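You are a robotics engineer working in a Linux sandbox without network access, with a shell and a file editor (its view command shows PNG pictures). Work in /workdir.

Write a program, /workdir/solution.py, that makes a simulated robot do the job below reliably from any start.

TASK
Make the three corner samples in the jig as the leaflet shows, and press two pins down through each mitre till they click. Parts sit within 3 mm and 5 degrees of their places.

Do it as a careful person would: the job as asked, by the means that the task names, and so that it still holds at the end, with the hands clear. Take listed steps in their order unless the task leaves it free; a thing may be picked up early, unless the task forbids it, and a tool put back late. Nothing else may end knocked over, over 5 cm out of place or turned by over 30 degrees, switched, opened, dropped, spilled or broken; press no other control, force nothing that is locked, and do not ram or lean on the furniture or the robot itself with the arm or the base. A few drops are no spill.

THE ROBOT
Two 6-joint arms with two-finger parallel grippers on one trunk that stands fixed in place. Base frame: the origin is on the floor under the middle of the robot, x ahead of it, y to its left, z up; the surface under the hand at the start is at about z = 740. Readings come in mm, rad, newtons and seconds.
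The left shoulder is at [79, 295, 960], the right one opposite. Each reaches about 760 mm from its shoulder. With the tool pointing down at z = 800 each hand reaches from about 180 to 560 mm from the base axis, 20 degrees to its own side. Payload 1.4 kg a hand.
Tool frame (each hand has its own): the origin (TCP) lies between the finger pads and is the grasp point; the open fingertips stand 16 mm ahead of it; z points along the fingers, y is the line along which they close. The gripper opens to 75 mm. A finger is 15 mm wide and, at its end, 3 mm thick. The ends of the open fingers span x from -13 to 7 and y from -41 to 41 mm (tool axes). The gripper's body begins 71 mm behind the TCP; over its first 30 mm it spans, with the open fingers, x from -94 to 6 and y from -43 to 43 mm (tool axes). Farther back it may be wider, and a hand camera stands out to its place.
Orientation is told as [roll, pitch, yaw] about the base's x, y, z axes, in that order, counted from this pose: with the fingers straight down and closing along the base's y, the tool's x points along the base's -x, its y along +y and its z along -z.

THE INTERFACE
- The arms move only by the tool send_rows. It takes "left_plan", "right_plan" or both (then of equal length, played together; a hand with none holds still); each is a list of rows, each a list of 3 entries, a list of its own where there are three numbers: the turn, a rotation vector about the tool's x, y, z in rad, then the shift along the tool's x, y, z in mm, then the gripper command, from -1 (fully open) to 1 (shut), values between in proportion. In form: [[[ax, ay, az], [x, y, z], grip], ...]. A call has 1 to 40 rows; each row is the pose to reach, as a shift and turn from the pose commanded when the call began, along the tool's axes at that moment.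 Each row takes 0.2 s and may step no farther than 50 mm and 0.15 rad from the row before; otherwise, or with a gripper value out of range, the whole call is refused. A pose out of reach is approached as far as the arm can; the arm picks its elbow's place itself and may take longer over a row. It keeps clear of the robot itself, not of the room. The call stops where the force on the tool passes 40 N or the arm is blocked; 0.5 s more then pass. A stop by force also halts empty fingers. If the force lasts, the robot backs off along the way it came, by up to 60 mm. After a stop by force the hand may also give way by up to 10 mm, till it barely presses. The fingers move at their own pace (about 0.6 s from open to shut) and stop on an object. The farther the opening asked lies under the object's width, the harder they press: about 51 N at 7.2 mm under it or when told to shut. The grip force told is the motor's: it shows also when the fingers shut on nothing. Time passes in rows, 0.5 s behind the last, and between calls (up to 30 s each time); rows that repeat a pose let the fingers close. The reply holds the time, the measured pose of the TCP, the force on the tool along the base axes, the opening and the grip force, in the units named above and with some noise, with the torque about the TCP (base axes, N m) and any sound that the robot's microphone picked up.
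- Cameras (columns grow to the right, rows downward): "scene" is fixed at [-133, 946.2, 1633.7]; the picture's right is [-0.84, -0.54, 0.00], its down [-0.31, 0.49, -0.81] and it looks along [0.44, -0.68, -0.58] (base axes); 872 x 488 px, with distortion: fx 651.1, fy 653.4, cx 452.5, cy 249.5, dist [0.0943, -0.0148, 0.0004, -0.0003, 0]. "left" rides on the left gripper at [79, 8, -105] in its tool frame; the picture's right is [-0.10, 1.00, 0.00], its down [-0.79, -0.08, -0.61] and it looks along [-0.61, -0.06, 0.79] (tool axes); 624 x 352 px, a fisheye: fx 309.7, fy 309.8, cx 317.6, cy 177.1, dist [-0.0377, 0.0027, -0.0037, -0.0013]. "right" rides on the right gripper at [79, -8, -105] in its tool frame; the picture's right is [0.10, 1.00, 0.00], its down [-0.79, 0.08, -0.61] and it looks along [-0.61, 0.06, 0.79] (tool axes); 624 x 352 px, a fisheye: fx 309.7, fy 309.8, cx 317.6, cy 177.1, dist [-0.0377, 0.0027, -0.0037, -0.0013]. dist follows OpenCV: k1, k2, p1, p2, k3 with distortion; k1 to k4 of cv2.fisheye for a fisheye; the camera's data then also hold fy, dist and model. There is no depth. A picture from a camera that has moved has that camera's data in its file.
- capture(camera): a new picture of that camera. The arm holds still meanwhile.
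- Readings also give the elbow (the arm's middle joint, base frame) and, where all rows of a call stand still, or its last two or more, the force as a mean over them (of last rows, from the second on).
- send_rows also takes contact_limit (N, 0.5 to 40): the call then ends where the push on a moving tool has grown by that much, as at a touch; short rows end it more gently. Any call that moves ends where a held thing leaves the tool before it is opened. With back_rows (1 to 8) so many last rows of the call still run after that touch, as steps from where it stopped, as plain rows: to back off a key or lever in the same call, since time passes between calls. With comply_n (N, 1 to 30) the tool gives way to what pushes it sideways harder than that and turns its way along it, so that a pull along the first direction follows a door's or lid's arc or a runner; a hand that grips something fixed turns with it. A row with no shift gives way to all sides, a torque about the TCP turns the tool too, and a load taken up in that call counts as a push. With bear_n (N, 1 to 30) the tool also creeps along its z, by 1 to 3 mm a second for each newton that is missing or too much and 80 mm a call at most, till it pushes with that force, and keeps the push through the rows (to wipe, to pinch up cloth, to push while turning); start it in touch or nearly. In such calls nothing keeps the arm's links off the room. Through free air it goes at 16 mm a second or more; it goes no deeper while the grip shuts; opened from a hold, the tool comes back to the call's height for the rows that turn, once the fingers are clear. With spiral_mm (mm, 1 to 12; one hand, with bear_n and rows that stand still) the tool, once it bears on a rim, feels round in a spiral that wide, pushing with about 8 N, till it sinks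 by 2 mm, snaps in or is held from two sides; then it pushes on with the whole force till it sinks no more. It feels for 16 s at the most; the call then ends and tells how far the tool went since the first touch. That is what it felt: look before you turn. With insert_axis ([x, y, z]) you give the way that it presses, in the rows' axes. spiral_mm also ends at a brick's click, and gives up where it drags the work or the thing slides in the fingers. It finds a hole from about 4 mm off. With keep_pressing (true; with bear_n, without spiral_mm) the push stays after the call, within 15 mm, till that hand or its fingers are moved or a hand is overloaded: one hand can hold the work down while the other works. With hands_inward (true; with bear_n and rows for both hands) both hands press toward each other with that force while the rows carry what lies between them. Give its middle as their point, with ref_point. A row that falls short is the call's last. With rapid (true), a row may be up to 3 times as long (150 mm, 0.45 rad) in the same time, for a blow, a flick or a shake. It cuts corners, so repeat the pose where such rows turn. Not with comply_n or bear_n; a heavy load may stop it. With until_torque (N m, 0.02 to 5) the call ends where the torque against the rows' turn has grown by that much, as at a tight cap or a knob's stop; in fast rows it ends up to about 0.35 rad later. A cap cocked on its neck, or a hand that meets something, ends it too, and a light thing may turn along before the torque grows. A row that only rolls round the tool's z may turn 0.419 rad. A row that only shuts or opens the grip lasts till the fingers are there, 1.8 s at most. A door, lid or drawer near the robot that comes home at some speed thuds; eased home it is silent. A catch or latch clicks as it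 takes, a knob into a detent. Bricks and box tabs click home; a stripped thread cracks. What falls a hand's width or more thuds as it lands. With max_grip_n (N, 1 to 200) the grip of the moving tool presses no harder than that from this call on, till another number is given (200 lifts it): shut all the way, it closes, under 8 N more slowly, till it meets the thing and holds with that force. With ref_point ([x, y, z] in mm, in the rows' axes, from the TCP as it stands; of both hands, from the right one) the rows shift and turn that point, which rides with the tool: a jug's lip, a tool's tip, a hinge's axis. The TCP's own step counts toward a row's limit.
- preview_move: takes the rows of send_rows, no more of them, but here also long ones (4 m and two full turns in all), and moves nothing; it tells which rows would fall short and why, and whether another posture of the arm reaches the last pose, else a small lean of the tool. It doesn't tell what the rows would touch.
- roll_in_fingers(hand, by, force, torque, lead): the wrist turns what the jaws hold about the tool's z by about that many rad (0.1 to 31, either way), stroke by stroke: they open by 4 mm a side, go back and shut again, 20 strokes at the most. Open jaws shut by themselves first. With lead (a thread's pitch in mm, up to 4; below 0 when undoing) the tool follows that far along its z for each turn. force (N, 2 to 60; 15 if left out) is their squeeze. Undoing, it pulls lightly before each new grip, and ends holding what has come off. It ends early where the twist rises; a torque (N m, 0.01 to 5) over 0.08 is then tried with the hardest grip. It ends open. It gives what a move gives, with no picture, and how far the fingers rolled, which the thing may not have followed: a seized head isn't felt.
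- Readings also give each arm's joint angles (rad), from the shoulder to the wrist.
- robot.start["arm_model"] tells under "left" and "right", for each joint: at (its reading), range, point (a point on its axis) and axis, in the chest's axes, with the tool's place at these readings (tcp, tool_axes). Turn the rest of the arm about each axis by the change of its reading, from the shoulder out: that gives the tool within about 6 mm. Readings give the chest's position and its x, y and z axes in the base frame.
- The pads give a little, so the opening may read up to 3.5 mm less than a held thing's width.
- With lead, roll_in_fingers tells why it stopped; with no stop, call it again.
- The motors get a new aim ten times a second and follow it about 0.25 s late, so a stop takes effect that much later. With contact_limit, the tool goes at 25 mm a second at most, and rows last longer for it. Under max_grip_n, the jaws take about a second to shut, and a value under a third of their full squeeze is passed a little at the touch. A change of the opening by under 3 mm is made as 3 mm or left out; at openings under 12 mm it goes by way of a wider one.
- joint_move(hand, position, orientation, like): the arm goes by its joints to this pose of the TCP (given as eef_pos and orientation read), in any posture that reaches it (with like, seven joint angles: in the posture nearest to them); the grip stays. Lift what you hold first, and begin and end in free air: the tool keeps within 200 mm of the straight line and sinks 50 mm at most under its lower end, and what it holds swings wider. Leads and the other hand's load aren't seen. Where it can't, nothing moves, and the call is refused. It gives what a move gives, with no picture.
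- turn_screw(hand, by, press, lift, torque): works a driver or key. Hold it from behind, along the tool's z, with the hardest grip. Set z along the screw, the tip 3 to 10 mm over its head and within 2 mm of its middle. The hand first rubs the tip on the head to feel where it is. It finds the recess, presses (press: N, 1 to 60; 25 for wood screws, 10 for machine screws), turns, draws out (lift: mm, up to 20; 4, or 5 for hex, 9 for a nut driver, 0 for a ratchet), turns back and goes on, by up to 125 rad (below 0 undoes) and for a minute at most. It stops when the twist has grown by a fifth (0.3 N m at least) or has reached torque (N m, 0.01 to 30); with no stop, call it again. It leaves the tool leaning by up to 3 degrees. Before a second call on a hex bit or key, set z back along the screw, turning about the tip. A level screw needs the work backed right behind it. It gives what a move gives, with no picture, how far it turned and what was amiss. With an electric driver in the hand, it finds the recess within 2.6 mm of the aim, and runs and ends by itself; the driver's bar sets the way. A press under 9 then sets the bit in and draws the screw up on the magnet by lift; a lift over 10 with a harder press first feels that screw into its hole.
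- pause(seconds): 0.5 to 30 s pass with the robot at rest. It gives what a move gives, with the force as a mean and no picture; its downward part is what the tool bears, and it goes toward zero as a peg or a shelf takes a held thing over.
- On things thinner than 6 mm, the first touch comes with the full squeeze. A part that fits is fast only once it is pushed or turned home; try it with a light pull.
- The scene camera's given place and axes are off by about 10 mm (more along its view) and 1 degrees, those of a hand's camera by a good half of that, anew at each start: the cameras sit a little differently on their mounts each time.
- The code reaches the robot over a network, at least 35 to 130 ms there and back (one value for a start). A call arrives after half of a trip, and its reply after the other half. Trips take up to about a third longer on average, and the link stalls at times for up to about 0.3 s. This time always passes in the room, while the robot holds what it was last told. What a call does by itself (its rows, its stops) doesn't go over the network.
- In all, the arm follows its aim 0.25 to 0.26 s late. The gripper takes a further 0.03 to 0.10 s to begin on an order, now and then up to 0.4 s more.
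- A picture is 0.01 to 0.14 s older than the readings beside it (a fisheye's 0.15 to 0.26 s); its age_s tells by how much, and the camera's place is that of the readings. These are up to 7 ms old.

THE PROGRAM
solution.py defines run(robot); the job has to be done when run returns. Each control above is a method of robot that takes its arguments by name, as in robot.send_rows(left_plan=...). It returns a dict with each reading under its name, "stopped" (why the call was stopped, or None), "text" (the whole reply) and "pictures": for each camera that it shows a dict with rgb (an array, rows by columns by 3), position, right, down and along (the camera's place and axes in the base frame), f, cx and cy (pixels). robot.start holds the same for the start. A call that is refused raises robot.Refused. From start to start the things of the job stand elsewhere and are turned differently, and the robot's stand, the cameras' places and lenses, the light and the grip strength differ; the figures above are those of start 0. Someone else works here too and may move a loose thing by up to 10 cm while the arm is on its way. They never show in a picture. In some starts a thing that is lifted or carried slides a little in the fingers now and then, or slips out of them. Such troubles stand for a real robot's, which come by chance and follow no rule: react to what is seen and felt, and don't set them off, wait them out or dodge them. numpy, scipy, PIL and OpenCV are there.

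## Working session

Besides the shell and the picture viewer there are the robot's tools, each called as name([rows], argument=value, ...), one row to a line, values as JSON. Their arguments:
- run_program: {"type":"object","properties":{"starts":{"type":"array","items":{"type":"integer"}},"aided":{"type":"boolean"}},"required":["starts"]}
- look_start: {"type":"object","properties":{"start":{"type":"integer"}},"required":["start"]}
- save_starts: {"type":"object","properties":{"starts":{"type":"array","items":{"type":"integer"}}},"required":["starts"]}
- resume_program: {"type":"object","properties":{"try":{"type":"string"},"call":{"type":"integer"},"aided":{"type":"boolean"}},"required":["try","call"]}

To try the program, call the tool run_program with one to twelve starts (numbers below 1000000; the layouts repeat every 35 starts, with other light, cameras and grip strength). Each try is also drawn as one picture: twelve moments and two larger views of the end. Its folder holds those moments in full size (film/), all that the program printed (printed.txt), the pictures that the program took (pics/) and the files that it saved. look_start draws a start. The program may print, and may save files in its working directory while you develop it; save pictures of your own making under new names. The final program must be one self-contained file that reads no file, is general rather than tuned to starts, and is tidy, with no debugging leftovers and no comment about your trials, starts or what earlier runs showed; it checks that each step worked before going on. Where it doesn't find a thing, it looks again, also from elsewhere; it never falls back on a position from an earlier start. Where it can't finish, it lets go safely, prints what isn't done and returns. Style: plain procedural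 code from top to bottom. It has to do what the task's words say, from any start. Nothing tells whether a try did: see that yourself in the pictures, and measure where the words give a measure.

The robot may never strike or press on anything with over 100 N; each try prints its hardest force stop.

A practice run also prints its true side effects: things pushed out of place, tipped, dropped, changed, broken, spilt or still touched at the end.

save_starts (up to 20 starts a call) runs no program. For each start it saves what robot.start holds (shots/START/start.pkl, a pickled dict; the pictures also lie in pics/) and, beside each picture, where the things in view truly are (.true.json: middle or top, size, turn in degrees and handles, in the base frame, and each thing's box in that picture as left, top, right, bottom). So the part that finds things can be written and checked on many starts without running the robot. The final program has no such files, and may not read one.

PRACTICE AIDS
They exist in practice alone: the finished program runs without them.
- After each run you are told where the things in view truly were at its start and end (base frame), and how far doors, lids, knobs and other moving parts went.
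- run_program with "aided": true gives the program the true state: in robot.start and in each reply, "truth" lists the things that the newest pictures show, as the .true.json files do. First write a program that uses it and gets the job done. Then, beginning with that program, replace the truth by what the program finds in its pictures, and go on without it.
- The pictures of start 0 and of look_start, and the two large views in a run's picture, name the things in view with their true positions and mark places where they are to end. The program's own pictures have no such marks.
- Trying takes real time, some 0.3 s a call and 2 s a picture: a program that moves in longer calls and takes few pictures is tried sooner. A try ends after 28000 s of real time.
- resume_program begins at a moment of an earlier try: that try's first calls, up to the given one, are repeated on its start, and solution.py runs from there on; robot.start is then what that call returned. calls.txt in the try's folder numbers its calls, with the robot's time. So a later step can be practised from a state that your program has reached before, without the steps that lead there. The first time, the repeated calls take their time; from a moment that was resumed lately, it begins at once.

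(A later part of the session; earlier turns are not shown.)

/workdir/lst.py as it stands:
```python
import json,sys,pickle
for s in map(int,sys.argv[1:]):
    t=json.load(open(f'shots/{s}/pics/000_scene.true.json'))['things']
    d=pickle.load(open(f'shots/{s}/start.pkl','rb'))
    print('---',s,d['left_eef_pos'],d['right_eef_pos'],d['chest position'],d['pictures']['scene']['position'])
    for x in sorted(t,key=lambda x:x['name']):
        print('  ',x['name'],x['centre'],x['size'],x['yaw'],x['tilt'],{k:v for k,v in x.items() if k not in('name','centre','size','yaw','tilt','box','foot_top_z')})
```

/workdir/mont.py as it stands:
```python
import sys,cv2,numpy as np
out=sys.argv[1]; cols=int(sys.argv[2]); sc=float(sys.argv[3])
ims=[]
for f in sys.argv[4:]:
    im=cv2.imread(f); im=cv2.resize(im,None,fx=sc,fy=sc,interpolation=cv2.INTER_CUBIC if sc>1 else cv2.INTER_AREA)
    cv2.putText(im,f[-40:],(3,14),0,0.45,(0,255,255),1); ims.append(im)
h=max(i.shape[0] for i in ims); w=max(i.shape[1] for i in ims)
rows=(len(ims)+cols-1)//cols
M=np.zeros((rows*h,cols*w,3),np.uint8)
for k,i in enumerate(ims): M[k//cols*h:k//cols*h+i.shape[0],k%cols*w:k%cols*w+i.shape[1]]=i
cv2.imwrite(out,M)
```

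```bash
cd /workdir; python3 lst.py 35 36 37 43 50 56 70 71 1001 5000| grep -v keepsake | grep -v "peg holder"|grep -v "job board"; python3 -c "
import numpy,scipy,cv2,PIL;print(numpy.__version__,scipy.__version__,cv2.__version__,PIL.__version__)"; which gcc g++ cc; python3 -c "import torch" ; python3 -c "import sklearn"; python3 -c "import numba";python3 -c "import matplotlib"; python3 -c "import mujoco"
```

```text
--- 35 [283.9, 174.5, 994.2] [264.1, -78.8, 1026.2] [-0.0, -0.0, 960.0] [ 329.  -756.9 1416.5]
   lying sample leg [460.0, -175.0, 764.0] [100.0, 18.0, 30.0] 11.0 0 {}
   lying sample leg [555.0, -337.0, 764.0] [100.0, 18.0, 30.0] 20.0 0 {}
   lying sample leg [343.0, -95.0, 764.0] [100.0, 18.0, 30.0] -7.0 0 {}
   pinning jig [540.0, 68.0, 798.0] [390.0, 90.0, 99.0] -90.0 0 {}
   upright sample leg [332.0, 398.0, 799.0] [30.0, 18.0, 100.0] -60.0 0 {}
   upright sample leg [382.0, 197.0, 799.0] [30.0, 18.0, 100.0] -26.0 0 {}
   upright sample leg [633.0, 329.0, 799.0] [30.0, 18.0, 100.0] -51.0 0 {}
--- 36 [291.9, 156.2, 1020.0] [258.0, -464.0, 991.3] [0.1, -0.0, 960.1] [ -69.7  164.3 1549.5]
   lying sample leg [360.0, -345.0, 764.0] [100.0, 18.0, 30.0] 41.0 0 {}
   lying sample leg [322.0, 25.0, 764.0] [100.0, 18.0, 30.0] 73.0 0 {}
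   lying sample leg [386.0, -244.0, 764.0] [100.0, 18.0, 30.0] -41.0 0 {}
   pinning jig [540.0, -82.0, 798.0] [390.0, 90.0, 99.0] -90.0 0 {}
   upright sample leg [329.0, 112.0, 799.0] [30.0, 18.0, 100.0] -96.0 0 {}
   upright sample leg [682.0, 76.0, 784.0] [30.0, 18.0, 100.0] 89.0 41 {}
   upright sample leg [385.0, -86.0, 799.0] [30.0, 18.0, 100.0] -22.0 0 {}
--- 37 [254.3, 92.6, 1015.7] [289.7, -166.2, 994.4] [-0.1, -0.1, 960.1] [  37.4 -716.3 1613.4]
   lying sample leg [625.0, -449.0, 749.0] [100.0, 18.0, 30.0] 86.0 90 {}
   lying sample leg [277.0, -134.0, 764.0] [100.0, 18.0, 30.0] 141.0 0 {}
   lying sample leg [566.0, -174.0, 764.0] [100.0, 18.0, 30.0] 99.0 0 {}
   pinning jig [490.0, -82.0, 798.0] [390.0, 90.0, 99.0] -90.0 0 {}
   upright sample leg [632.0, 43.0, 749.0] [30.0, 18.0, 100.0] -23.0 90 {}
   upright sample leg [411.0, -29.0, 799.0] [30.0, 18.0, 100.0] -166.0 0 {}
   upright sample leg [474.0, 232.0, 799.0] [30.0, 18.0, 100.0] 146.0 0 {}
--- 43 [330.3, 218.4, 994.7] [264.4, -77.9, 994.9] [0.1, 0.0, 959.9] [ 245.4  840.5 1407.5]
   lying sample leg [327.0, -280.0, 764.0] [100.0, 18.0, 30.0] -106.0 0 {}
   lying sample leg [447.0, -306.0, 764.0] [100.0, 18.0, 30.0] -53.0 0 {}
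   lying sample leg [584.0, -174.0, 758.0] [100.0, 18.0, 30.0] 31.0 90 {}
   pinning jig [540.0, 68.0, 798.0] [390.0, 90.0, 99.0] -90.0 0 {}
   upright sample leg [360.0, 413.0, 799.0] [30.0, 18.0, 100.0] -13.0 0 {}
   upright sample leg [457.0, 240.0, 799.0] [30.0, 18.0, 100.0] 117.0 0 {}
   upright sample leg [453.0, 307.0, 799.0] [30.0, 18.0, 100.0] 81.0 0 {}
--- 50 [256.4, 99.8, 1023.4] [315.6, -114.0, 995.0] [0.0, -0.1, 960.0] [  10.5  820.4 1845.3]
   leaflet [714.0, -46.0, 873.0] [420.0, 193.0, 265.0] -100.0 0 {}
   lying sample leg [315.0, -270.0, 764.0] [100.0, 18.0, 30.0] -177.0 0 {}
   lying sample leg [241.0, -114.0, 764.0] [100.0, 18.0, 30.0] 29.0 0 {}
   lying sample leg [597.0, -364.0, 755.0] [100.0, 18.0, 30.0] 111.0 180 {}
   pinning jig [440.0, -32.0, 798.0] [390.0, 90.0, 99.0] -90.0 0 {}
   upright sample leg [271.0, 122.0, 799.0] [30.0, 18.0, 100.0] 174.0 0 {}
   upright sample leg [235.0, 297.0, 799.0] [30.0, 18.0, 100.0] -64.0 0 {}
   upright sample leg [403.0, 224.0, 799.0] [30.0, 18.0, 100.0] -103.0 0 {}
--- 56 [267.5, 61.1, 994.5] [285.4, -177.3, 994.0] [-0.1, 0.1, 959.8] [ -268.6 -1071.5  1467.8]
   lying sample leg [684.0, -460.0, 749.0] [100.0, 18.0, 30.0] 115.0 90 {}
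   lying sample leg [413.0, -300.0, 764.0] [100.0, 18.0, 30.0] -40.0 0 {}
   lying sample leg [343.0, -514.0, 764.0] [100.0, 18.0, 30.0] 154.0 0 {}
   pinning jig [540.0, -132.0, 798.0] [390.0, 90.0, 99.0] -90.0 0 {}
   upright sample leg [571.0, 355.0, 758.0] [30.0, 18.0, 100.0] -6.0 80 {}
   upright sample leg [404.0, 70.0, 799.0] [30.0, 18.0, 100.0] 8.0 0 {}
   upright sample leg [468.0, 165.0, 799.0] [30.0, 18.0, 100.0] 17.0 0 {}
--- 70 [333.9, 210.2, 994.7] [261.5, -85.9, 993.7] [0.0, 0.1, 960.1] [ 335.1 -688.6 1515.9]
   lying sample leg [460.0, -175.0, 764.0] [100.0, 18.0, 30.0] 11.0 0 {}
   lying sample leg [555.0, -337.0, 764.0] [100.0, 18.0, 30.0] 20.0 0 {}
   lying sample leg [343.0, -95.0, 764.0] [100.0, 18.0, 30.0] -7.0 0 {}
   pinning jig [540.0, 68.0, 798.0] [390.0, 90.0, 99.0] -90.0 0 {}
   upright sample leg [332.0, 398.0, 799.0] [30.0, 18.0, 100.0] -60.0 0 {}
   upright sample leg [382.0, 197.0, 799.0] [30.0, 18.0, 100.0] -26.0 0 {}
   upright sample leg [633.0, 329.0, 799.0] [30.0, 18.0, 100.0] -51.0 0 {}
--- 71 [300.1, 149.8, 994.2] [293.5, -164.9, 993.8] [-0.1, 0.1, 959.9] [ 314.2 -822.9 1381.4]
   lying sample leg [360.0, -345.0, 764.0] [100.0, 18.0, 30.0] 41.0 0 {}
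   lying sample leg [322.0, 25.0, 764.0] [100.0, 18.0, 30.0] 73.0 0 {}
   lying sample leg [386.0, -244.0, 764.0] [100.0, 18.0, 30.0] -41.0 0 {}
   pinning jig [540.0, -82.0, 798.0] [390.0, 90.0, 99.0] -90.0 0 {}
   upright sample leg [329.0, 112.0, 799.0] [30.0, 18.0, 100.0] -96.0 0 {}
   upright sample leg [682.0, 76.0, 784.0] [30.0, 18.0, 100.0] 89.0 41 {}
   upright sample leg [385.0, -86.0, 799.0] [30.0, 18.0, 100.0] -22.0 0 {}
--- 1001 [266.9, 68.7, 994.1] [325.6, -226.8, 994.2] [-0.1, -0.0, 960.3] [   3.2 -725.2 1534.1]
   lying sample leg [684.0, -460.0, 749.0] [100.0, 18.0, 30.0] 115.0 90 {}
   lying sample leg [413.0, -300.0, 764.0] [100.0, 18.0, 30.0] -40.0 0 {}
   lying sample leg [343.0, -514.0, 764.0] [100.0, 18.0, 30.0] 154.0 0 {}
   pinning jig [540.0, -132.0, 798.0] [390.0, 90.0, 99.0] -90.0 0 {}
   upright sample leg [571.0, 355.0, 758.0] [30.0, 18.0, 100.0] -6.0 80 {}
   upright sample leg [404.0, 70.0, 799.0] [30.0, 18.0, 100.0] 8.0 0 {}
   upright sample leg [468.0, 165.0, 799.0] [30.0, 18.0, 100.0] 17.0 0 {}
--- 5000 [273.6, 30.4, 994.9] [336.0, -267.8, 994.5] [0.1, 0.3, 960.0] [ -193.4 -1000.3  1564.9]
   leaflet [717.0, -182.0, 873.0] [420.0, 193.0, 265.0] -88.0 0 {}
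   lying sample leg [376.0, -420.0, 764.0] [100.0, 18.0, 30.0] -93.0 0 {}
   lying sample leg [278.0, -318.0, 764.0] [100.0, 18.0, 30.0] 6.0 0 {}
   lying sample leg [303.0, -433.0, 764.0] [100.0, 18.0, 30.0] -120.0 0 {}
   pinning jig [490.0, -132.0, 798.0] [390.0, 90.0, 99.0] -90.0 0 {}
   upright sample leg [346.0, 56.0, 799.0] [30.0, 18.0, 100.0] 43.0 0 {}
   upright sample leg [462.0, 132.0, 799.0] [30.0, 18.0, 100.0] -31.0 0 {}
   upright sample leg [412.0, 140.0, 799.0] [30.0, 18.0, 100.0] 96.0 0 {}
2.3.5 1.16.1 4.12.0 12.3.0which: no gcc in (/usr/local/sbin:/usr/local/bin:/usr/sbin:/usr/bin:/sbin:/bin)
which: no g++ in (/usr/local/sbin:/usr/local/bin:/usr/sbin:/usr/bin:/sbin:/bin)
which: no cc in (/usr/local/sbin:/usr/local/bin:/usr/sbin:/usr/bin:/sbin:/bin)
Traceback (most recent call last):
  File "<string>", line 1, in <module>
    import torch
ModuleNotFoundError: No module named 'torch'
Traceback (most recent call last):
  File "<string>", line 1, in <module>
    import sklearn
ModuleNotFoundError: No module named 'sklearn'
Traceback (most recent call last):
  File "<string>", line 1, in <module>
    import numba
ModuleNotFoundError: No module named 'numba'
Traceback (most recent call last):
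  File "<string>", line 1, in <module>
    import matplotlib
ModuleNotFoundError: No module named 'matplotlib'
```

```bash
cd /workdir; cat > solution.py <<'E'
import numpy as np, os, sys, time, pickle
from scipy.spatial.transform import Rotation as Rot
R0=np.diag([-1.,1,-1])
def pose(r,h):
    return np.array(r[h+'_eef_pos']), Rot.from_euler('xyz',r[h+'_orientation']).as_matrix()@R0
def run(robot):
    print(os.getcwd(), os.listdir('.'), os.path.exists('/workdir/lst.py'), os.cpu_count(), sys.version)
    print([a for a in dir(robot) if not a.startswith('_')])
    r=robot.start
    t=time.time()
    r=robot.send_rows(left_plan=[[[0,0,0],[0,0,0],-1]]*3)
    print(r['text'], r.keys(), list(r['pictures']), time.time()-t)
    r=robot.send_rows(left_plan=[[[0,0,0],[-10*i,0,0],-1] for i in range(1,6)])
    print(r['text'], r.keys(), list(r['pictures']), time.time()-t)
    print(robot.preview_move(left_plan=[[[0,0,0],[-400,0,0],-1]])['text'])
    r=robot.capture(camera='left')
    print(r['text'], r.keys(), list(r['pictures']), time.time()-t)
    r=robot.joint_move(hand='left',position=[520,100,1000],orientation=[0,-0.3,0])
    print(r['text'], r.keys(), list(r['pictures']), time.time()-t)
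    r=robot.capture(camera='left')
    r=robot.joint_move(hand='left',position=[620,130,960],orientation=[0,-0.3,0])
    print(r['text'])
    r=robot.capture(camera='left')
    r=robot.joint_move(hand='left',position=[620,20,960],orientation=[0,-0.3,0])
    print(r['text'])
    r=robot.capture(camera='left')
    r=robot.joint_move(hand='left',position=[540,200,900],orientation=[0,-0.3,0])
    print(r['text'])
    r=robot.capture(camera='left')
    r=robot.pause(seconds=1)
    print(r['text'], r.keys(), list(r['pictures']), time.time()-t)
    r=robot.joint_move(hand='right',position=[360,-95,850],orientation=[0,0,0])
    r=robot.capture(camera='right')
    r=robot.joint_move(hand='right',position=[420,-20,830],orientation=[0,0,0])
    r=robot.capture(camera='right')
    r=robot.send_rows(right_plan=[[[0,0,0],[0,0,0],1]]*5)
    print(r['text'])
    r=robot.capture(camera='right')
    r=robot.capture(camera='scene')
    print(time.time()-t)
E
```

```text
(no output)
```

run_program(starts=[0], aided=true)

```text
start 0: the program crashed; ended at 3 s after 5 calls; force stops 0; side effects: none; picture: runs/005_start0/film.png
truly, at the start (base frame, mm): upright sample leg middle [332.0, 398.0, 799.0], turned -60.0 degrees; lying sample leg middle [460.0, -175.0, 764.0], turned 11.0 degrees; upright sample leg middle [382.0, 197.0, 799.0], turned -26.0 degrees; lying sample leg middle [555.0, -337.0, 764.0], turned 20.0 degrees; upright sample leg middle [633.0, 329.0, 799.0], turned -51.0 degrees; lying sample leg middle [343.0, -95.0, 764.0], turned -7.0 degrees; corner sample job board middle [480.0, 68.0, 757.0], turned -90.0 degrees; pinning jig middle [540.0, 68.0, 798.0], turned -90.0 degrees; keepsake button middle [333.0, 588.0, 750.0], turned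 -90.0 degrees
truly, at the end (base frame, mm): upright sample leg middle [332.0, 398.0, 799.0], turned -60.0 degrees; lying sample leg middle [460.0, -175.0, 764.0], turned 11.0 degrees; upright sample leg middle [382.0, 197.0, 799.0], turned -26.0 degrees; lying sample leg middle [555.0, -337.0, 764.0], turned 20.0 degrees; upright sample leg middle [633.0, 329.0, 799.0], turned -51.0 degrees; lying sample leg middle [343.0, -95.0, 764.0], turned -7.0 degrees; pinning jig middle [540.0, 68.0, 798.0], turned -90.0 degrees; corner sample job board middle [480.0, 68.0, 757.0], turned -90.0 degrees; keepsake button middle [333.0, 588.0, 750.0], turned -90.0 degrees
'left_mean force', 'left_torque', 'left_finger_gap', 'left_finger_force', 'left_joint angles', 'left_elbow', 'right_eef_pos', 'right_orientation', 'right_ft_force', 'right_mean force', 'right_torque', 'right_finger_gap', 'right_finger_force', 'right_joint angles', 'right_elbow', "left joints allow a turn about the tool's z of", 'chest position', 'chest axes', 'truth', 'pictures']) [] 0.5073904991149902
clock: 2.7
left_eef_pos: [377.7, 215.0, 995.7]
left_orientation: [-0.012, -0.012, 0.002]
left_ft_force: [-2.5, 0.1, -0.8]
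left_torque: [0.01, 0.01, 0.06]
left_finger_gap: 75.0
left_finger_force: 0.0
left_joint angles: [0.227, 0.379, 0.0, 1.309, 1.44, 1.562, 0.227]
left_elbow: [175.0, 274.2, 1204.9]
right_eef_pos: [281.7, -430.5, 991.7]
right_orientation: [-0.012, 0.014, -0.005]
right_ft_force: [-0.1, 0.3, -0.2]
right_torque: [0.01, 0.0, -0.01]
right_finger_gap: 75.0
right_finger_force: 0.1
right_joint angles: [-0.447, 0.098, 0.0, 1.679, 1.372, 1.588, -0.443]
right_elbow: [101.1, -320.1, 1223.0]
left joints allow a turn about the tool's z of: [2.269, -1.92]
chest position: [0.1, 0.0, 959.9]
chest axes: [[1.0, 0.0, 0.0], [0.0, 1.0, 0.0], [0.0, 0.0, 1.0]] dict_keys(['stopped', 'text', 'clock', 'left_eef_pos', 'left_orientation', 'left_ft_force', 'left_torque', 'left_finger_gap', 'left_finger_force', 'left_joint angles', 'left_elbow', 'right_eef_pos', 'right_orientation', 'right_ft_force', 'right_torque', 'right_finger_gap', 'right_finger_force', 'right_joint angles', 'right_elbow', "left joints allow a turn about the tool's z of", 'chest position', 'chest axes', 'truth', 'pictures']) [] 1.1975317001342773
left hand would fall short: row 1 (row 1: joint 4 at its end (1 is at the shoulder); short by 361.0 mm and 0.0 rad; no clear posture reaches the last pose from here)
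taken dict_keys(['stopped', 'text', 'taken', 'truth', 'pictures']) ['left'] 2.065192461013794
Traceback (most recent call last):
  File "solution.py", line 18, in run
    r=robot.joint_move(hand='left',position=[520,100,1000],orientation=[0,-0.3,0])
Refused: it found no way there; nothing moved
```

```bash
cd /workdir; ls -R runs/005_start0; head -40 runs/005_start0/printed.txt | cut -c1-400; cat runs/005_start0/calls.txt
```

```text
runs/005_start0:
calls.txt
film
film.png
pics
printed.txt
solution.py

runs/005_start0/film:
00_0s.png
01_0s.png
02_0s.png
03_0s.png
04_0s.png
05_0s.png
06_3s.png
07_3s.png
08_3s.png
09_3s.png
10_3s.png
11_3s.png

runs/005_start0/pics:
000_left.json
000_left.png
000_right.json
000_right.png
000_scene.json
000_scene.png
004_left.json
004_left.png
/workdir/runs/005_start0 ['.link', 'solution.py', 'printed.txt', 'pics'] True 2 3.13.15 (main, Aug  5 2026, 12:25:43) [GCC 15.3.0]
['Refused', 'start']
clock: 1.2
left_eef_pos: [329.4, 217.1, 994.7]
left_orientation: [-0.011, -0.004, 0.002]
left_ft_force: [-0.1, 0.5, -0.2]
left_mean force: [-0.28, 0.14, 0.01]
left_torque: [0.02, -0.03, -0.02]
left_finger_gap: 75.0
left_finger_force: 0.0
left_joint angles: [0.253, 0.194, 0.0, 1.553, 1.388, 1.56, 0.255]
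left_elbow: [129.0, 281.8, 1219.0]
right_eef_pos: [281.7, -430.5, 991.7]
right_orientation: [-0.012, 0.014, -0.005]
right_ft_force: [0.7, -0.1, -0.7]
right_mean force: [0.36, -0.14, -0.19]
right_torque: [-0.02, 0.03, 0.0]
right_finger_gap: 75.0
right_finger_force: 0.1
right_joint angles: [-0.447, 0.098, 0.0, 1.679, 1.372, 1.588, -0.443]
right_elbow: [101.1, -320.1, 1223.0]
left joints allow a turn about the tool's z of: [2.443, -1.745]
chest position: [0.1, 0.0, 959.9]
chest axes: [[1.0, 0.0, 0.0], [0.0, 1.0, 0.0], [0.0, 0.0, 1.0]] dict_keys(['stopped', 'text', 'clock', 'left_eef_pos', 'left_orientation', 'left_ft_force', 'left_mean force', 'left_torque', 'left_finger_gap', 'left_finger_force', 'left_joint angles', 'left_elbow', 'right_eef_pos', 'right_orientation', 'right_ft_force', 'right_mean force', 'right_torque', 'right_finger_gap', 'right_finger_force', '
clock: 2.7
left_eef_pos: [377.7, 215.0, 995.7]
left_orientation: [-0.012, -0.012, 0.002]
left_ft_force: [-2.5, 0.1, -0.8]
left_torque: [0.01, 0.01, 0.06]
left_finger_gap: 75.0
left_finger_force: 0.0
left_joint angles: [0.227, 0.379, 0.0, 1.309, 1.44, 1.562, 0.227]
left_elbow: [175.0, 274.2, 1204.9]
right_eef_pos: [281.7, -430.5, 991.7]
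right_orientation: [-0.012, 0.014, -0.005]
right_ft_force: [-0.1, 0.3, -0.2]
right_torque: [0.01, 0.0, -0.01]
right_finger_gap: 75.0
right_finger_force: 0.1
right_joint angles: [-0.447, 0.098, 0.0, 1.679, 1.372, 1.588, -0.443]
1 1.2 s send_rows
2 2.7 s send_rows
3 2.8 s preview_move
4 2.8 s capture
```

```bash
cd /workdir; cat > k0.py <<'E'
import pickle,numpy as np
from scipy.spatial.transform import Rotation as Rot
np.set_printoptions(precision=3,suppress=True,linewidth=160)
for h in ('left','right'):
  acc=[]
  for s in range(35):
    d=pickle.load(open(f'shots/{s}/start.pkl','rb')); m=d['arm_model'][h]
    P=np.array(m['point']);A=np.array(m['axis']);q=np.array(m['at']);tcp=np.array(m['tcp']);T=np.array(m['tool_axes']).T
    q0=np.array([0,0,0,np.pi/2,np.pi/2,np.pi/2,0])
    for i in range(7):
        if i==2: continue
        R=Rot.from_rotvec(A[i]/np.linalg.norm(A[i])*(q0[i]-q[i])).as_matrix()
        c=P[i].copy()
        P[i+1:]=(P[i+1:]-c)@R.T+c; A[i+1:]=A[i+1:]@R.T; tcp=R@(tcp-c)+c; T=R@T
    acc.append(np.vstack([P,A,tcp,T]))
  acc=np.array(acc); print(h); print(np.hstack([acc.mean(0),acc.std(0)]))
for s in range(8):
    d=pickle.load(open(f'shots/{s}/start.pkl','rb'))
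    for h in ('left','right'):
        c=d['pictures'][h]; R=Rot.from_euler('xyz',d[h+'_orientation']).as_matrix()@np.diag([-1.,1,-1])
        print(s,h,R.T@(c['position']-d[h+'_eef_pos']),R.T@c['right'],R.T@c['along'],c['f'],c['fy'],c['cx'],c['cy'],c['dist'],c['rgb'].shape,c['model'])
E
python3 k0.py; python3 mont.py v/a.png 3 1 shots/{2,3,4,5,7,9}/pics/000_{left,right}.png
```

```text
left
[[ 60.    300.    -40.9     0.      0.      0.   ]
 [ 79.999 299.957  -0.      0.025   0.027   0.   ]
 [ 79.999 299.957  -0.      0.025   0.027   0.   ]
 [ 79.997 299.977 263.991   0.028   0.025   0.03 ]
 [324.997 299.974 323.994   0.033   0.038   0.04 ]
 [364.497 300.    250.003   0.032   0.031   0.034]
 [325.009 300.002 214.698   0.033   0.032   0.038]
 [  0.      0.     -1.      0.      0.      0.   ]
 [ -0.      1.      0.      0.      0.      0.   ]
 [  0.      0.      0.      0.      0.      0.   ]
 [ -0.      1.      0.      0.      0.      0.   ]
 [ -0.      1.     -0.      0.      0.      0.   ]
 [  1.     -0.     -0.      0.      0.      0.   ]
 [  0.     -0.      1.      0.      0.      0.   ]
 [281.001 300.009  83.702   0.039   0.036   0.032]
 [ -1.      0.     -0.      0.      0.      0.   ]
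 [  0.      1.      0.      0.      0.      0.   ]
 [  0.      0.     -1.      0.      0.      0.   ]]
right
[[  60.    -300.     -40.9      0.       0.       0.   ]
 [  79.995 -299.967   -0.       0.029    0.027    0.   ]
 [  79.995 -299.967   -0.       0.029    0.027    0.   ]
 [  80.008 -299.972  264.008    0.027    0.029    0.032]
 [ 325.003 -299.968  323.988    0.031    0.031    0.026]
 [ 364.515 -299.994  249.996    0.023    0.033    0.036]
 [ 325.002 -299.991  214.689    0.028    0.027    0.033]
 [   0.       0.       1.       0.       0.       0.   ]
 [  -0.       1.       0.       0.       0.       0.   ]
 [   0.       0.       0.       0.       0.       0.   ]
 [  -0.       1.      -0.       0.       0.       0.   ]
 [  -0.       1.      -0.       0.       0.       0.   ]
 [  -1.      -0.       0.       0.       0.       0.   ]
 [  -0.      -0.      -1.       0.       0.       0.   ]
 [ 281.005 -299.986   83.701    0.038    0.032    0.036]
 [  -1.      -0.      -0.       0.       0.       0.   ]
 [  -0.       1.      -0.       0.       0.       0.   ]
 [  -0.      -0.      -1.       0.       0.       0.   ]]
0 left [  79.079    7.139 -105.602] [-0.097  0.995  0.001] [-0.61 -0.06  0.79] 309.7 309.8 317.6 177.1 [-0.038  0.003 -0.004 -0.001] (352, 624, 3) fisheye
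0 right [  79.151   -7.853 -105.316] [0.097 0.995 0.002] [-0.61   0.058  0.791] 309.7 309.8 317.6 177.1 [-0.038  0.003 -0.004 -0.001] (352, 624, 3) fisheye
1 left [  79.465    7.627 -105.786] [-0.097  0.995 -0.001] [-0.608 -0.058  0.791] 309.7 309.8 317.6 177.1 [-0.038  0.003 -0.004 -0.001] (352, 624, 3) fisheye
1 right [  79.265   -8.198 -105.288] [ 0.098  0.995 -0.002] [-0.609  0.062  0.791] 309.7 309.8 317.6 177.1 [-0.038  0.003 -0.004 -0.001] (352, 624, 3) fisheye
2 left [  79.239    7.69  -105.546] [-0.097  0.995  0.001] [-0.608 -0.06   0.791] 309.7 309.8 317.6 177.1 [-0.038  0.003 -0.004 -0.001] (352, 624, 3) fisheye
2 right [  79.107   -8.028 -105.362] [ 0.098  0.995 -0.001] [-0.608  0.06   0.792] 309.7 309.8 317.6 177.1 [-0.038  0.003 -0.004 -0.001] (352, 624, 3) fisheye
3 left [  79.605    7.986 -105.453] [-0.098  0.995  0.001] [-0.608 -0.06   0.792] 309.7 309.8 317.6 177.1 [-0.038  0.003 -0.004 -0.001] (352, 624, 3) fisheye
3 right [  79.252   -7.674 -105.237] [ 0.097  0.995 -0.001] [-0.608  0.059  0.792] 309.7 309.8 317.6 177.1 [-0.038  0.003 -0.004 -0.001] (352, 624, 3) fisheye
4 left [  78.91     7.719 -105.523] [-0.098  0.995 -0.001] [-0.609 -0.059  0.791] 309.7 309.8 317.6 177.1 [-0.038  0.003 -0.004 -0.001] (352, 624, 3) fisheye
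4 right [  79.367   -7.547 -105.193] [0.097 0.995 0.   ] [-0.61   0.059  0.79 ] 309.7 309.8 317.6 177.1 [-0.038  0.003 -0.004 -0.001] (352, 624, 3) fisheye
5 left [  79.141    8.052 -105.709] [-0.098  0.995  0.   ] [-0.609 -0.06   0.791] 309.7 309.8 317.6 177.1 [-0.038  0.003 -0.004 -0.001] (352, 624, 3) fisheye
5 right [  79.257   -7.523 -105.176] [0.096 0.995 0.001] [-0.609  0.058  0.791] 309.7 309.8 317.6 177.1 [-0.038  0.003 -0.004 -0.001] (352, 624, 3) fisheye
6 left [  79.276    7.851 -105.399] [-0.096  0.995 -0.   ] [-0.612 -0.058  0.789] 309.7 309.8 317.6 177.1 [-0.038  0.003 -0.004 -0.001] (352, 624, 3) fisheye
6 right [  78.999   -7.689 -105.565] [ 0.098  0.995 -0.   ] [-0.61  0.06  0.79] 309.7 309.8 317.6 177.1 [-0.038  0.003 -0.004 -0.001] (352, 624, 3) fisheye
7 left [  79.107    7.873 -105.761] [-0.098  0.995  0.003] [-0.609 -0.062  0.791] 309.7 309.8 317.6 177.1 [-0.038  0.003 -0.004 -0.001] (352, 624, 3) fisheye
7 right [  79.345   -7.5   -105.06 ] [0.098 0.995 0.003] [-0.611  0.057  0.79 ] 309.7 309.8 317.6 177.1 [-0.038  0.003 -0.004 -0.001] (352, 624, 3) fisheye
```

View /workdir/v/a.png

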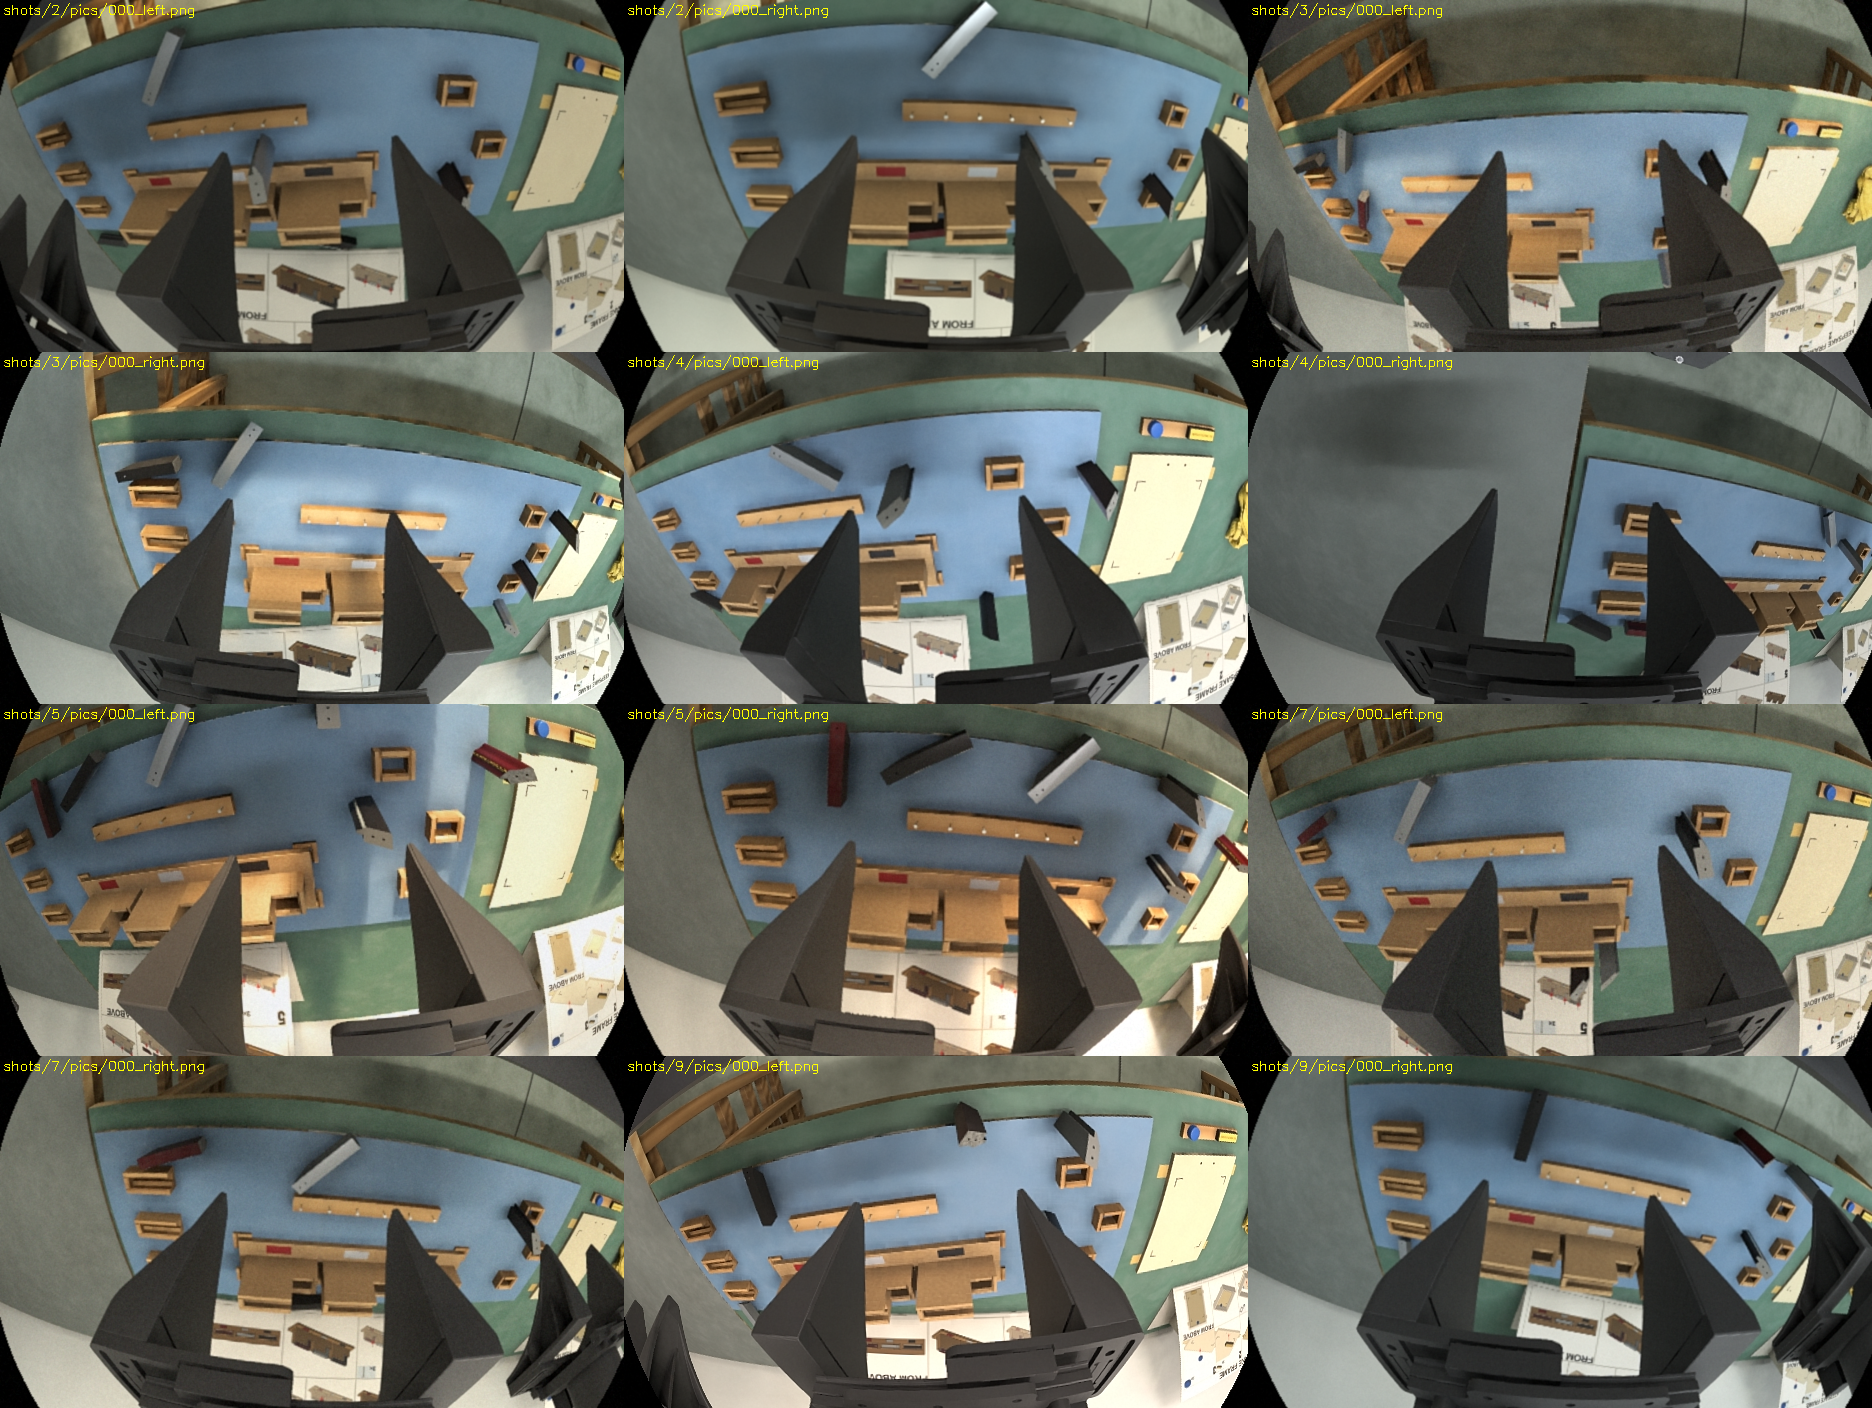

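```bash
cd /workdir; mkdir -p dev; cat > dev/kin.py <<'E'
import numpy as np
from scipy.spatial.transform import Rotation as Rot
R0=np.diag([-1.,1,-1])
SGN={'left':-1.0,'right':1.0}
LO=np.array([-2.583,-1.5359,0.0349,-1.5359,0.0349,-2.0595]); HI=np.array([3.019,2.0595,3.0543,1.5359,3.1067,2.0595])
def rx(a): c,s=np.cos(a),np.sin(a); return np.array([[1,0,0],[0,c,-s],[0,s,c]])
def ry(a): c,s=np.cos(a),np.sin(a); return np.array([[c,0,s],[0,1,0],[-s,0,c]])
def rz(a): c,s=np.cos(a),np.sin(a); return np.array([[c,-s,0],[s,c,0],[0,0,1]])
def mk(R,p):
    T=np.eye(4);T[:3,:3]=R;T[:3,3]=p;return T
def inv(T): return mk(T[:3,:3].T,-T[:3,:3].T@T[:3,3])
def fk(h,q,full=False):
    s=SGN[h]; A=rz(s*q[0]); b=np.array([60,-s*300,960.])
    S=b+A@[20,0,0]; B=A@ry(q[1]); E=S+B@[0,0,264]
    C=A@ry(q[1]+q[2]-np.pi/2); P=E+C@[245,0,60]
    D=A@ry(q[1]+q[2]+q[3]-np.pi); W=P+D@[0,0,-74]
    F=D@rx(-s*(q[4]-np.pi/2)); R=F@rz(-s*q[5])@R0
    T=mk(R,W+R@[44,0,166.3])
    if full: return T,np.array([b,S,E,P,W,W]),np.array([s*A[:,2],A[:,1],A[:,1],A[:,1],-s*D[:,0],-s*F[:,2]])
    return T
def ik(h,T):
    s=SGN[h]; R=T[:3,:3]; W=T[:3,3]-R@[44,0,166.3]-[60,-s*300,960.]
    hd=np.arctan2(W[1],W[0]); A=rz(hd); M=A.T@R@R0; W=A.T@W
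    b=np.arcsin(np.clip(-M[1,2],-1,1)); a=np.arctan2(M[0,2],M[2,2]); c=np.arctan2(M[1,0],M[1,1])
    P=W-ry(a)@[0,0,-74]-[20,0,0]; r=np.hypot(P[0],P[2]); L=np.hypot(245,60)
    if r>264+L-0.5 or r<60: return None
    q1=np.arctan2(P[0],P[2])-np.arccos((r*r+264**2-L*L)/(2*r*264))
    q2=np.arccos((r*r-264**2-L*L)/(2*264*L))+np.arctan2(60,245)
    return np.array([s*hd,q1,q2,a+np.pi-q1-q2,np.pi/2-s*b,-s*c])
def margin(h,T):
    q=ik(h,T)
    if q is None: return -1
    return min((q-LO).min(),(HI-q).min(),q[2]-0.45)
def pose(r,h):
    return mk(Rot.from_euler('xyz',r[h+'_orientation']).as_matrix()@R0,r[h+'_eef_pos'])
def joints(r,h): return np.delete(np.array(r[h+'_joint angles']),2)
def euler(T): return Rot.from_matrix(T[:3,:3]@R0).as_euler('xyz')
def cam_nom(h):
    s=SGN[h]; r=np.array([0.0975*s,0.9952,0]); a=np.array([-0.609,0.0597*s,0.791]); a/=np.linalg.norm(a); r=r-a*(r@a); r/=np.linalg.norm(r)
    return mk(np.array([r,np.cross(a,r),a]).T,[79.25,-7.75*s,-105.4])
def tool(p,yaw=0,pitch=0,roll=0): return mk(rz(yaw)@ry(pitch)@rx(roll)@R0,p)
def jac(h,q):
    T,P,A=fk(h,q,True); return np.vstack([np.cross(A,T[:3,3]-P).T,A.T])
E
cat > dev/ex.py <<'E'
import pickle,time,numpy as np
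from kin import *
class Ex:
    def __init__(s,robot):
        s.rb=robot; s.r=robot.start; s.cmd={h:pose(s.r,h) for h in SGN}; s.g={'left':-1,'right':-1}; s.n=0; s.log=[]
    def jm(s,h,T):
        s.r=s.rb.joint_move(hand=h,position=T[:3,3].tolist(),orientation=euler(T).tolist()); s.cmd[h]=T; s.rec(h); return s.r
    def rec(s,h):
        s.log.append((h,s.cmd[h].copy(),{k:v for k,v in s.r.items() if k not in('pictures','truth')}))
    def rows(s,h,Ts,g=None,**kw):
        if g is not None: s.g[h]=g
        for k in range(0,len(Ts),40):
            I=inv(s.cmd[h]); rows=[]
            for T in Ts[k:k+40]:
                D=I@T; rows.append([Rot.from_matrix(D[:3,:3]).as_rotvec().tolist(),D[:3,3].tolist(),s.g[h]])
            s.r=s.rb.send_rows(**{h+'_plan':rows},**kw); s.cmd[h]=Ts[k:k+40][-1]
            s.rec(h)
            if s.r['stopped']: print('STOP',s.r['stopped']); break
        return s.r
    def lin(s,h,T,step=30,hold=1,g=None,**kw):
        A=s.cmd[h]; w=Rot.from_matrix(A[:3,:3].T@T[:3,:3]).as_rotvec(); d=T[:3,3]-A[:3,3]
        n=int(max(1,np.ceil(np.linalg.norm(d)/step),np.ceil(np.linalg.norm(w)/0.12)))
        return s.rows(h,[mk(A[:3,:3]@Rot.from_rotvec(w*i/n).as_matrix(),A[:3,3]+d*i/n) for i in range(1,n+1)]+[T]*hold,g,**kw)
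    def jl(s,h,T,hold=1,g=None):
        a=ik(h,s.cmd[h]); b=ik(h,T); n=1
        while True:
            Ts=[fk(h,a+(b-a)*i/n) for i in range(n+1)]
            if all(np.linalg.norm(x[:3,3]-y[:3,3])<40 and Rot.from_matrix(x[:3,:3].T@y[:3,:3]).magnitude()<0.13 for x,y in zip(Ts,Ts[1:])): break
            n+=1
        return s.rows(h,Ts[1:]+[T]*hold,g)
    def grip(s,h,g,n=5,**kw): return s.rows(h,[s.cmd[h]]*n,g,**kw)
    def cap(s,h,tag=''):
        c=s.rb.capture(camera=h); s.n+=1
        d=dict(pic=c['pictures'][h],hand=h,tag=tag,truth=c.get('truth'),r={k:v for k,v in s.r.items() if k not in('pictures','truth')},cmd=s.cmd.get(h))
        pickle.dump(d,open('c%03d.pkl'%s.n,'wb')); return d
    def save(s): pickle.dump(s.log,open('log.pkl','wb'))
def view(h,target,dist,yaw,pitch,px=(0,-0.3)):
    "tool pose so that the target is dist away along a ray above the fingers"
    R=tool([0,0,0],yaw,pitch)[:3,:3]; C=cam_nom(h); d=np.array([px[0],px[1],1.]); d/=np.linalg.norm(d)
    return mk(R,np.array(target)-R@(C[:3,3]+C[:3,:3]@d*dist))
E
cat > k1.py <<'E'
import sys; sys.path.insert(0,'dev')
from ex import *
np.set_printoptions(precision=3,suppress=True,linewidth=160)
for s in range(3):
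    d=pickle.load(open(f'shots/{s}/start.pkl','rb'))
    for h in SGN: print(joints(d,h),ik(h,pose(d,h))-joints(d,h),fk(h,joints(d,h))[:3,3]-d[h+'_eef_pos'])
for z in (780,860,900):
  for pitch in (0,-0.2,-0.4,-0.6,-0.8,-1.0,-1.3):
    ok=[x for x in range(100,900,5) if margin('left',tool([x,300,z],0,pitch))>0.05]
    print(z,pitch,ok[0]-60,ok[-1]-60)
E
python3 k1.py
```

```text
[0.255 0.194 1.553 1.388 1.562 0.255] [-0.001 -0.     0.    -0.    -0.001 -0.001] [-0.049 -0.194  0.   ]
[-0.447  0.098  1.679  1.372  1.588 -0.443] [-0.001 -0.     0.    -0.    -0.     0.   ] [0.116 0.085 0.05 ]
[0.719 0.192 1.56  1.388 1.559 0.714] [ 0.    -0.     0.    -0.001  0.001  0.001] [-0.174  0.096  0.013]
[0.457 0.124 1.637 1.368 1.58  0.454] [0.001 0.    0.001 0.001 0.001 0.   ] [ 0.518 -0.072  0.122]
[0.777 0.309 1.407 1.414 1.557 0.773] [ 0.    -0.     0.    -0.     0.002  0.   ] [-0.176 -0.082  0.106]
[0.456 0.12  1.641 1.37  1.564 0.452] [ 0.001  0.002 -0.001  0.     0.     0.001] [-0.096 -0.378  0.129]
780 0 55 480
780 -0.2 100 530
780 -0.4 155 580
780 -0.6 210 625
780 -0.8 260 670
780 -1.0 300 710
780 -1.3 450 745
860 0 40 465
860 -0.2 40 515
860 -0.4 40 565
860 -0.6 90 615
860 -0.8 140 660
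860 -1.0 270 705
860 -1.3 340 750
900 0 40 445
900 -0.2 40 500
900 -0.4 40 550
900 -0.6 70 600
900 -0.8 125 650
900 -1.0 175 695
900 -1.3 330 745
```

```bash
cd /workdir; cat > solution.py <<'E'
import sys; sys.path.insert(0,'/workdir/dev')
from ex import *
def plan():
    L=[]
    for y in (230,130,30): L.append(('left',tool([640,y,950],0,-0.75),'leaflet'))
    for y in (230,130,30): L.append(('left',tool([690,y,890],0,-0.9),'leaflet'))
    for y in (220,170,90,30): L.append(('left',tool([535,y,885],0,-0.4),'jig'))
    L.append(('left',tool([540,200,880],-0.3,-0.15),'jig'))
    L.append(('left',tool([520,200,880],-1.57,0,0.3),'jig'))
    L.append(('left',tool([520,280,880],-1.57,0,0.2),'jig'))
    L.append(('left',tool([500,170,880],1.0,0,-0.3),'jig'))
    for yaw in (-1.8,-0.9,0,0.9,1.5): L.append(('left',tool([382,197,875],yaw,0),'upgrey'))
    for yaw in (-1.8,-0.9,0,0.9,1.8): L.append(('left',tool([332,398,875],yaw,0),'upblack'))
    L.append(('left',tool([350,398,900],0,0),''))
    for yaw in (-1.2,-0.6,0,0.6): L.append(('left',tool([633,329,880],yaw,-0.5,-0.4*yaw),'upred'))
    L.append(('left',tool([500,380,900],0,0),'holders'))
    L.append(('left',tool([330,300,1000],0,0),'home'))
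    L.append(('right',tool([345,-95,900],0,0),'lyred'))
    for yaw in (-1.0,0,1.0,2.0): L.append(('right',tool([345,-95,810],yaw,0),'lyred'))
    for y in (-20,40): L.append(('right',tool([420,y,810],0,-0.2),'pins'))
    L.append(('right',tool([420,-20,880],0,-0.2),'pins'))
    for y in (-20,-80,-140): L.append(('right',tool([535,y,885],0,-0.3),'jig'))
    L.append(('right',tool([520,-100,880],1.57,0,-0.2),'jig'))
    for yaw in (1.0,0,-1.0): L.append(('right',tool([460,-190,830],yaw,0),'lyblack'))
    L.append(('right',tool([450,-280,830],0,0),'holders'))
    for yaw in (-1.0,0,1.0): L.append(('right',tool([555,-337,820],yaw,-0.2,-0.2*yaw),'lygrey'))
    return L
def run(robot):
    e=Ex(robot)
    e.jm('left',tool([330,300,1000])); e.jm('right',tool([300,-400,1000]))
    for h,T,tag in plan():
        if margin(h,T)<0.02: print('skip',tag,T[:3,3]); continue
        e.lin(h,T); e.cap(h,tag)
    e.save()
if __name__=='__main__':
    for h,T,tag in plan(): print(tag,T[:3,3],round(margin(h,T),2))
E
python3 solution.py
```

```text
leaflet [640. 230. 950.] 0.59
leaflet [640. 130. 950.] 0.31
leaflet [640.  30. 950.] -1
leaflet [690. 230. 890.] 0.66
leaflet [690. 130. 890.] 0.42
leaflet [690.  30. 890.] -1
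jig [535. 220. 885.] 0.78
jig [535. 170. 885.] 0.74
jig [535.  90. 885.] 0.55
jig [535.  30. 885.] 0.15
jig [540. 200. 880.] 0.2
jig [520. 200. 880.] 0.76
jig [520. 280. 880.] 0.64
jig [500. 170. 880.] 0.76
upgrey [382. 197. 875.] 0.58
upgrey [382. 197. 875.] 0.53
upgrey [382. 197. 875.] 0.53
upgrey [382. 197. 875.] 0.57
upgrey [382. 197. 875.] 0.38
upblack [332. 398. 875.] 0.05
upblack [332. 398. 875.] 0.62
upblack [332. 398. 875.] 0.6
upblack [332. 398. 875.] 0.6
upblack [332. 398. 875.] 0.63
 [350. 398. 900.] 0.48
upred [633. 329. 880.] 0.84
upred [633. 329. 880.] 0.51
upred [633. 329. 880.] 0.28
upred [633. 329. 880.] 0.5
holders [500. 380. 900.] 0.06
home [ 330.  300. 1000.] 0.13
lyred [345. -95. 900.] 0.42
lyred [345. -95. 810.] 0.56
lyred [345. -95. 810.] 0.73
lyred [345. -95. 810.] 0.72
lyred [345. -95. 810.] 0.79
pins [420. -20. 810.] 0.7
pins [420.  40. 810.] 0.53
pins [420. -20. 880.] 0.47
jig [535. -20. 885.] -1
jig [535. -80. 885.] 0.19
jig [ 535. -140.  885.] 0.5
jig [ 520. -100.  880.] 0.41
lyblack [ 460. -190.  830.] 0.51
lyblack [ 460. -190.  830.] 0.48
lyblack [ 460. -190.  830.] 0.56
holders [ 450. -280.  830.] 0.55
lygrey [ 555. -337.  820.] 0.8
lygrey [ 555. -337.  820.] 0.51
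lygrey [ 555. -337.  820.] 0.8
```

run_program(starts=[0])

```text
start 0: the program ran to its end; ended at 106 s after 96 calls; force stops 0; side effects: none; picture: runs/006_start0/film.png
truly, at the start (base frame, mm): upright sample leg middle [332.0, 398.0, 799.0], turned -60.0 degrees; lying sample leg middle [460.0, -175.0, 764.0], turned 11.0 degrees; upright sample leg middle [382.0, 197.0, 799.0], turned -26.0 degrees; lying sample leg middle [555.0, -337.0, 764.0], turned 20.0 degrees; upright sample leg middle [633.0, 329.0, 799.0], turned -51.0 degrees; lying sample leg middle [343.0, -95.0, 764.0], turned -7.0 degrees; corner sample job board middle [480.0, 68.0, 757.0], turned -90.0 degrees; pinning jig middle [540.0, 68.0, 798.0], turned -90.0 degrees; keepsake button middle [333.0, 588.0, 750.0], turned -90.0 degrees
truly, at the end (base frame, mm): upright sample leg middle [332.0, 398.0, 799.0], turned -60.0 degrees; lying sample leg middle [460.0, -175.0, 764.0], turned 11.0 degrees; upright sample leg middle [382.0, 197.0, 799.0], turned -26.0 degrees; lying sample leg middle [555.0, -337.0, 764.0], turned 20.0 degrees; upright sample leg middle [633.0, 329.0, 799.0], turned -51.0 degrees; lying sample leg middle [411.0, -118.0, 764.0], turned -8.0 degrees; corner pin middle [420.0, 128.0, 761.0], turned -90.0 degrees; corner pin middle [420.0, 88.0, 761.0], turned -90.0 degrees; corner pin middle [420.0, 48.0, 761.0], turned -90.0 degrees; corner pin middle [420.0, 8.0, 761.0], turned -90.0 degrees; corner pin middle [420.0, -32.0, 761.0], turned -90.0 degrees; corner sample job board middle [480.0, 68.0, 757.0], turned -90.0 degrees; pinning jig middle [540.0, 68.0, 798.0], turned -90.0 degrees; keepsake button middle [333.0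, 588.0, 750.0], turned -90.0 degrees; leaflet middle [805.0, 73.0, 873.0], turned -85.0 degrees
skip leaflet [640.  30. 950.]
skip leaflet [690.  30. 890.]
skip jig [535. -20. 885.]
```

```bash
cd /workdir; cat > mp.py <<'E'
import sys,cv2,numpy as np,pickle
# mp.py out cols scale run idx...   (pictures turned upright)
out=sys.argv[1]; cols=int(sys.argv[2]); sc=float(sys.argv[3]); run=sys.argv[4]
ims=[]; crop=None
for f in sys.argv[5:]:
    if ',' in f: crop=list(map(int,f.split(','))); continue
    d=pickle.load(open(f'{run}/c{int(f):03d}.pkl','rb')); im=d['pic']['rgb'][:,:,::-1]
    if crop: im=im[crop[1]:crop[3],crop[0]:crop[2]]
    im=(255*(im/255.)**0.75).astype(np.uint8)
    im=cv2.resize(np.ascontiguousarray(im[::-1,::-1]),None,fx=sc,fy=sc,interpolation=cv2.INTER_CUBIC if sc>1 else cv2.INTER_AREA)
    cv2.putText(im,f+' '+d['tag'],(3,14),0,0.5,(0,255,255),1); ims.append(im)
h=max(i.shape[0] for i in ims); w=max(i.shape[1] for i in ims)
rows=(len(ims)+cols-1)//cols
M=np.zeros((rows*h,cols*w,3),np.uint8)
for k,i in enumerate(ims): M[k//cols*h:k//cols*h+i.shape[0],k%cols*w:k%cols*w+i.shape[1]]=i
cv2.imwrite(out,M)
E
python3 mp.py v/a.png 2 1.5 runs/006_start0 1 2 3 4;python3 mp.py v/b.png 2 1.5 runs/006_start0 5 6 8 9 10 11
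```

```text
(no output)
```

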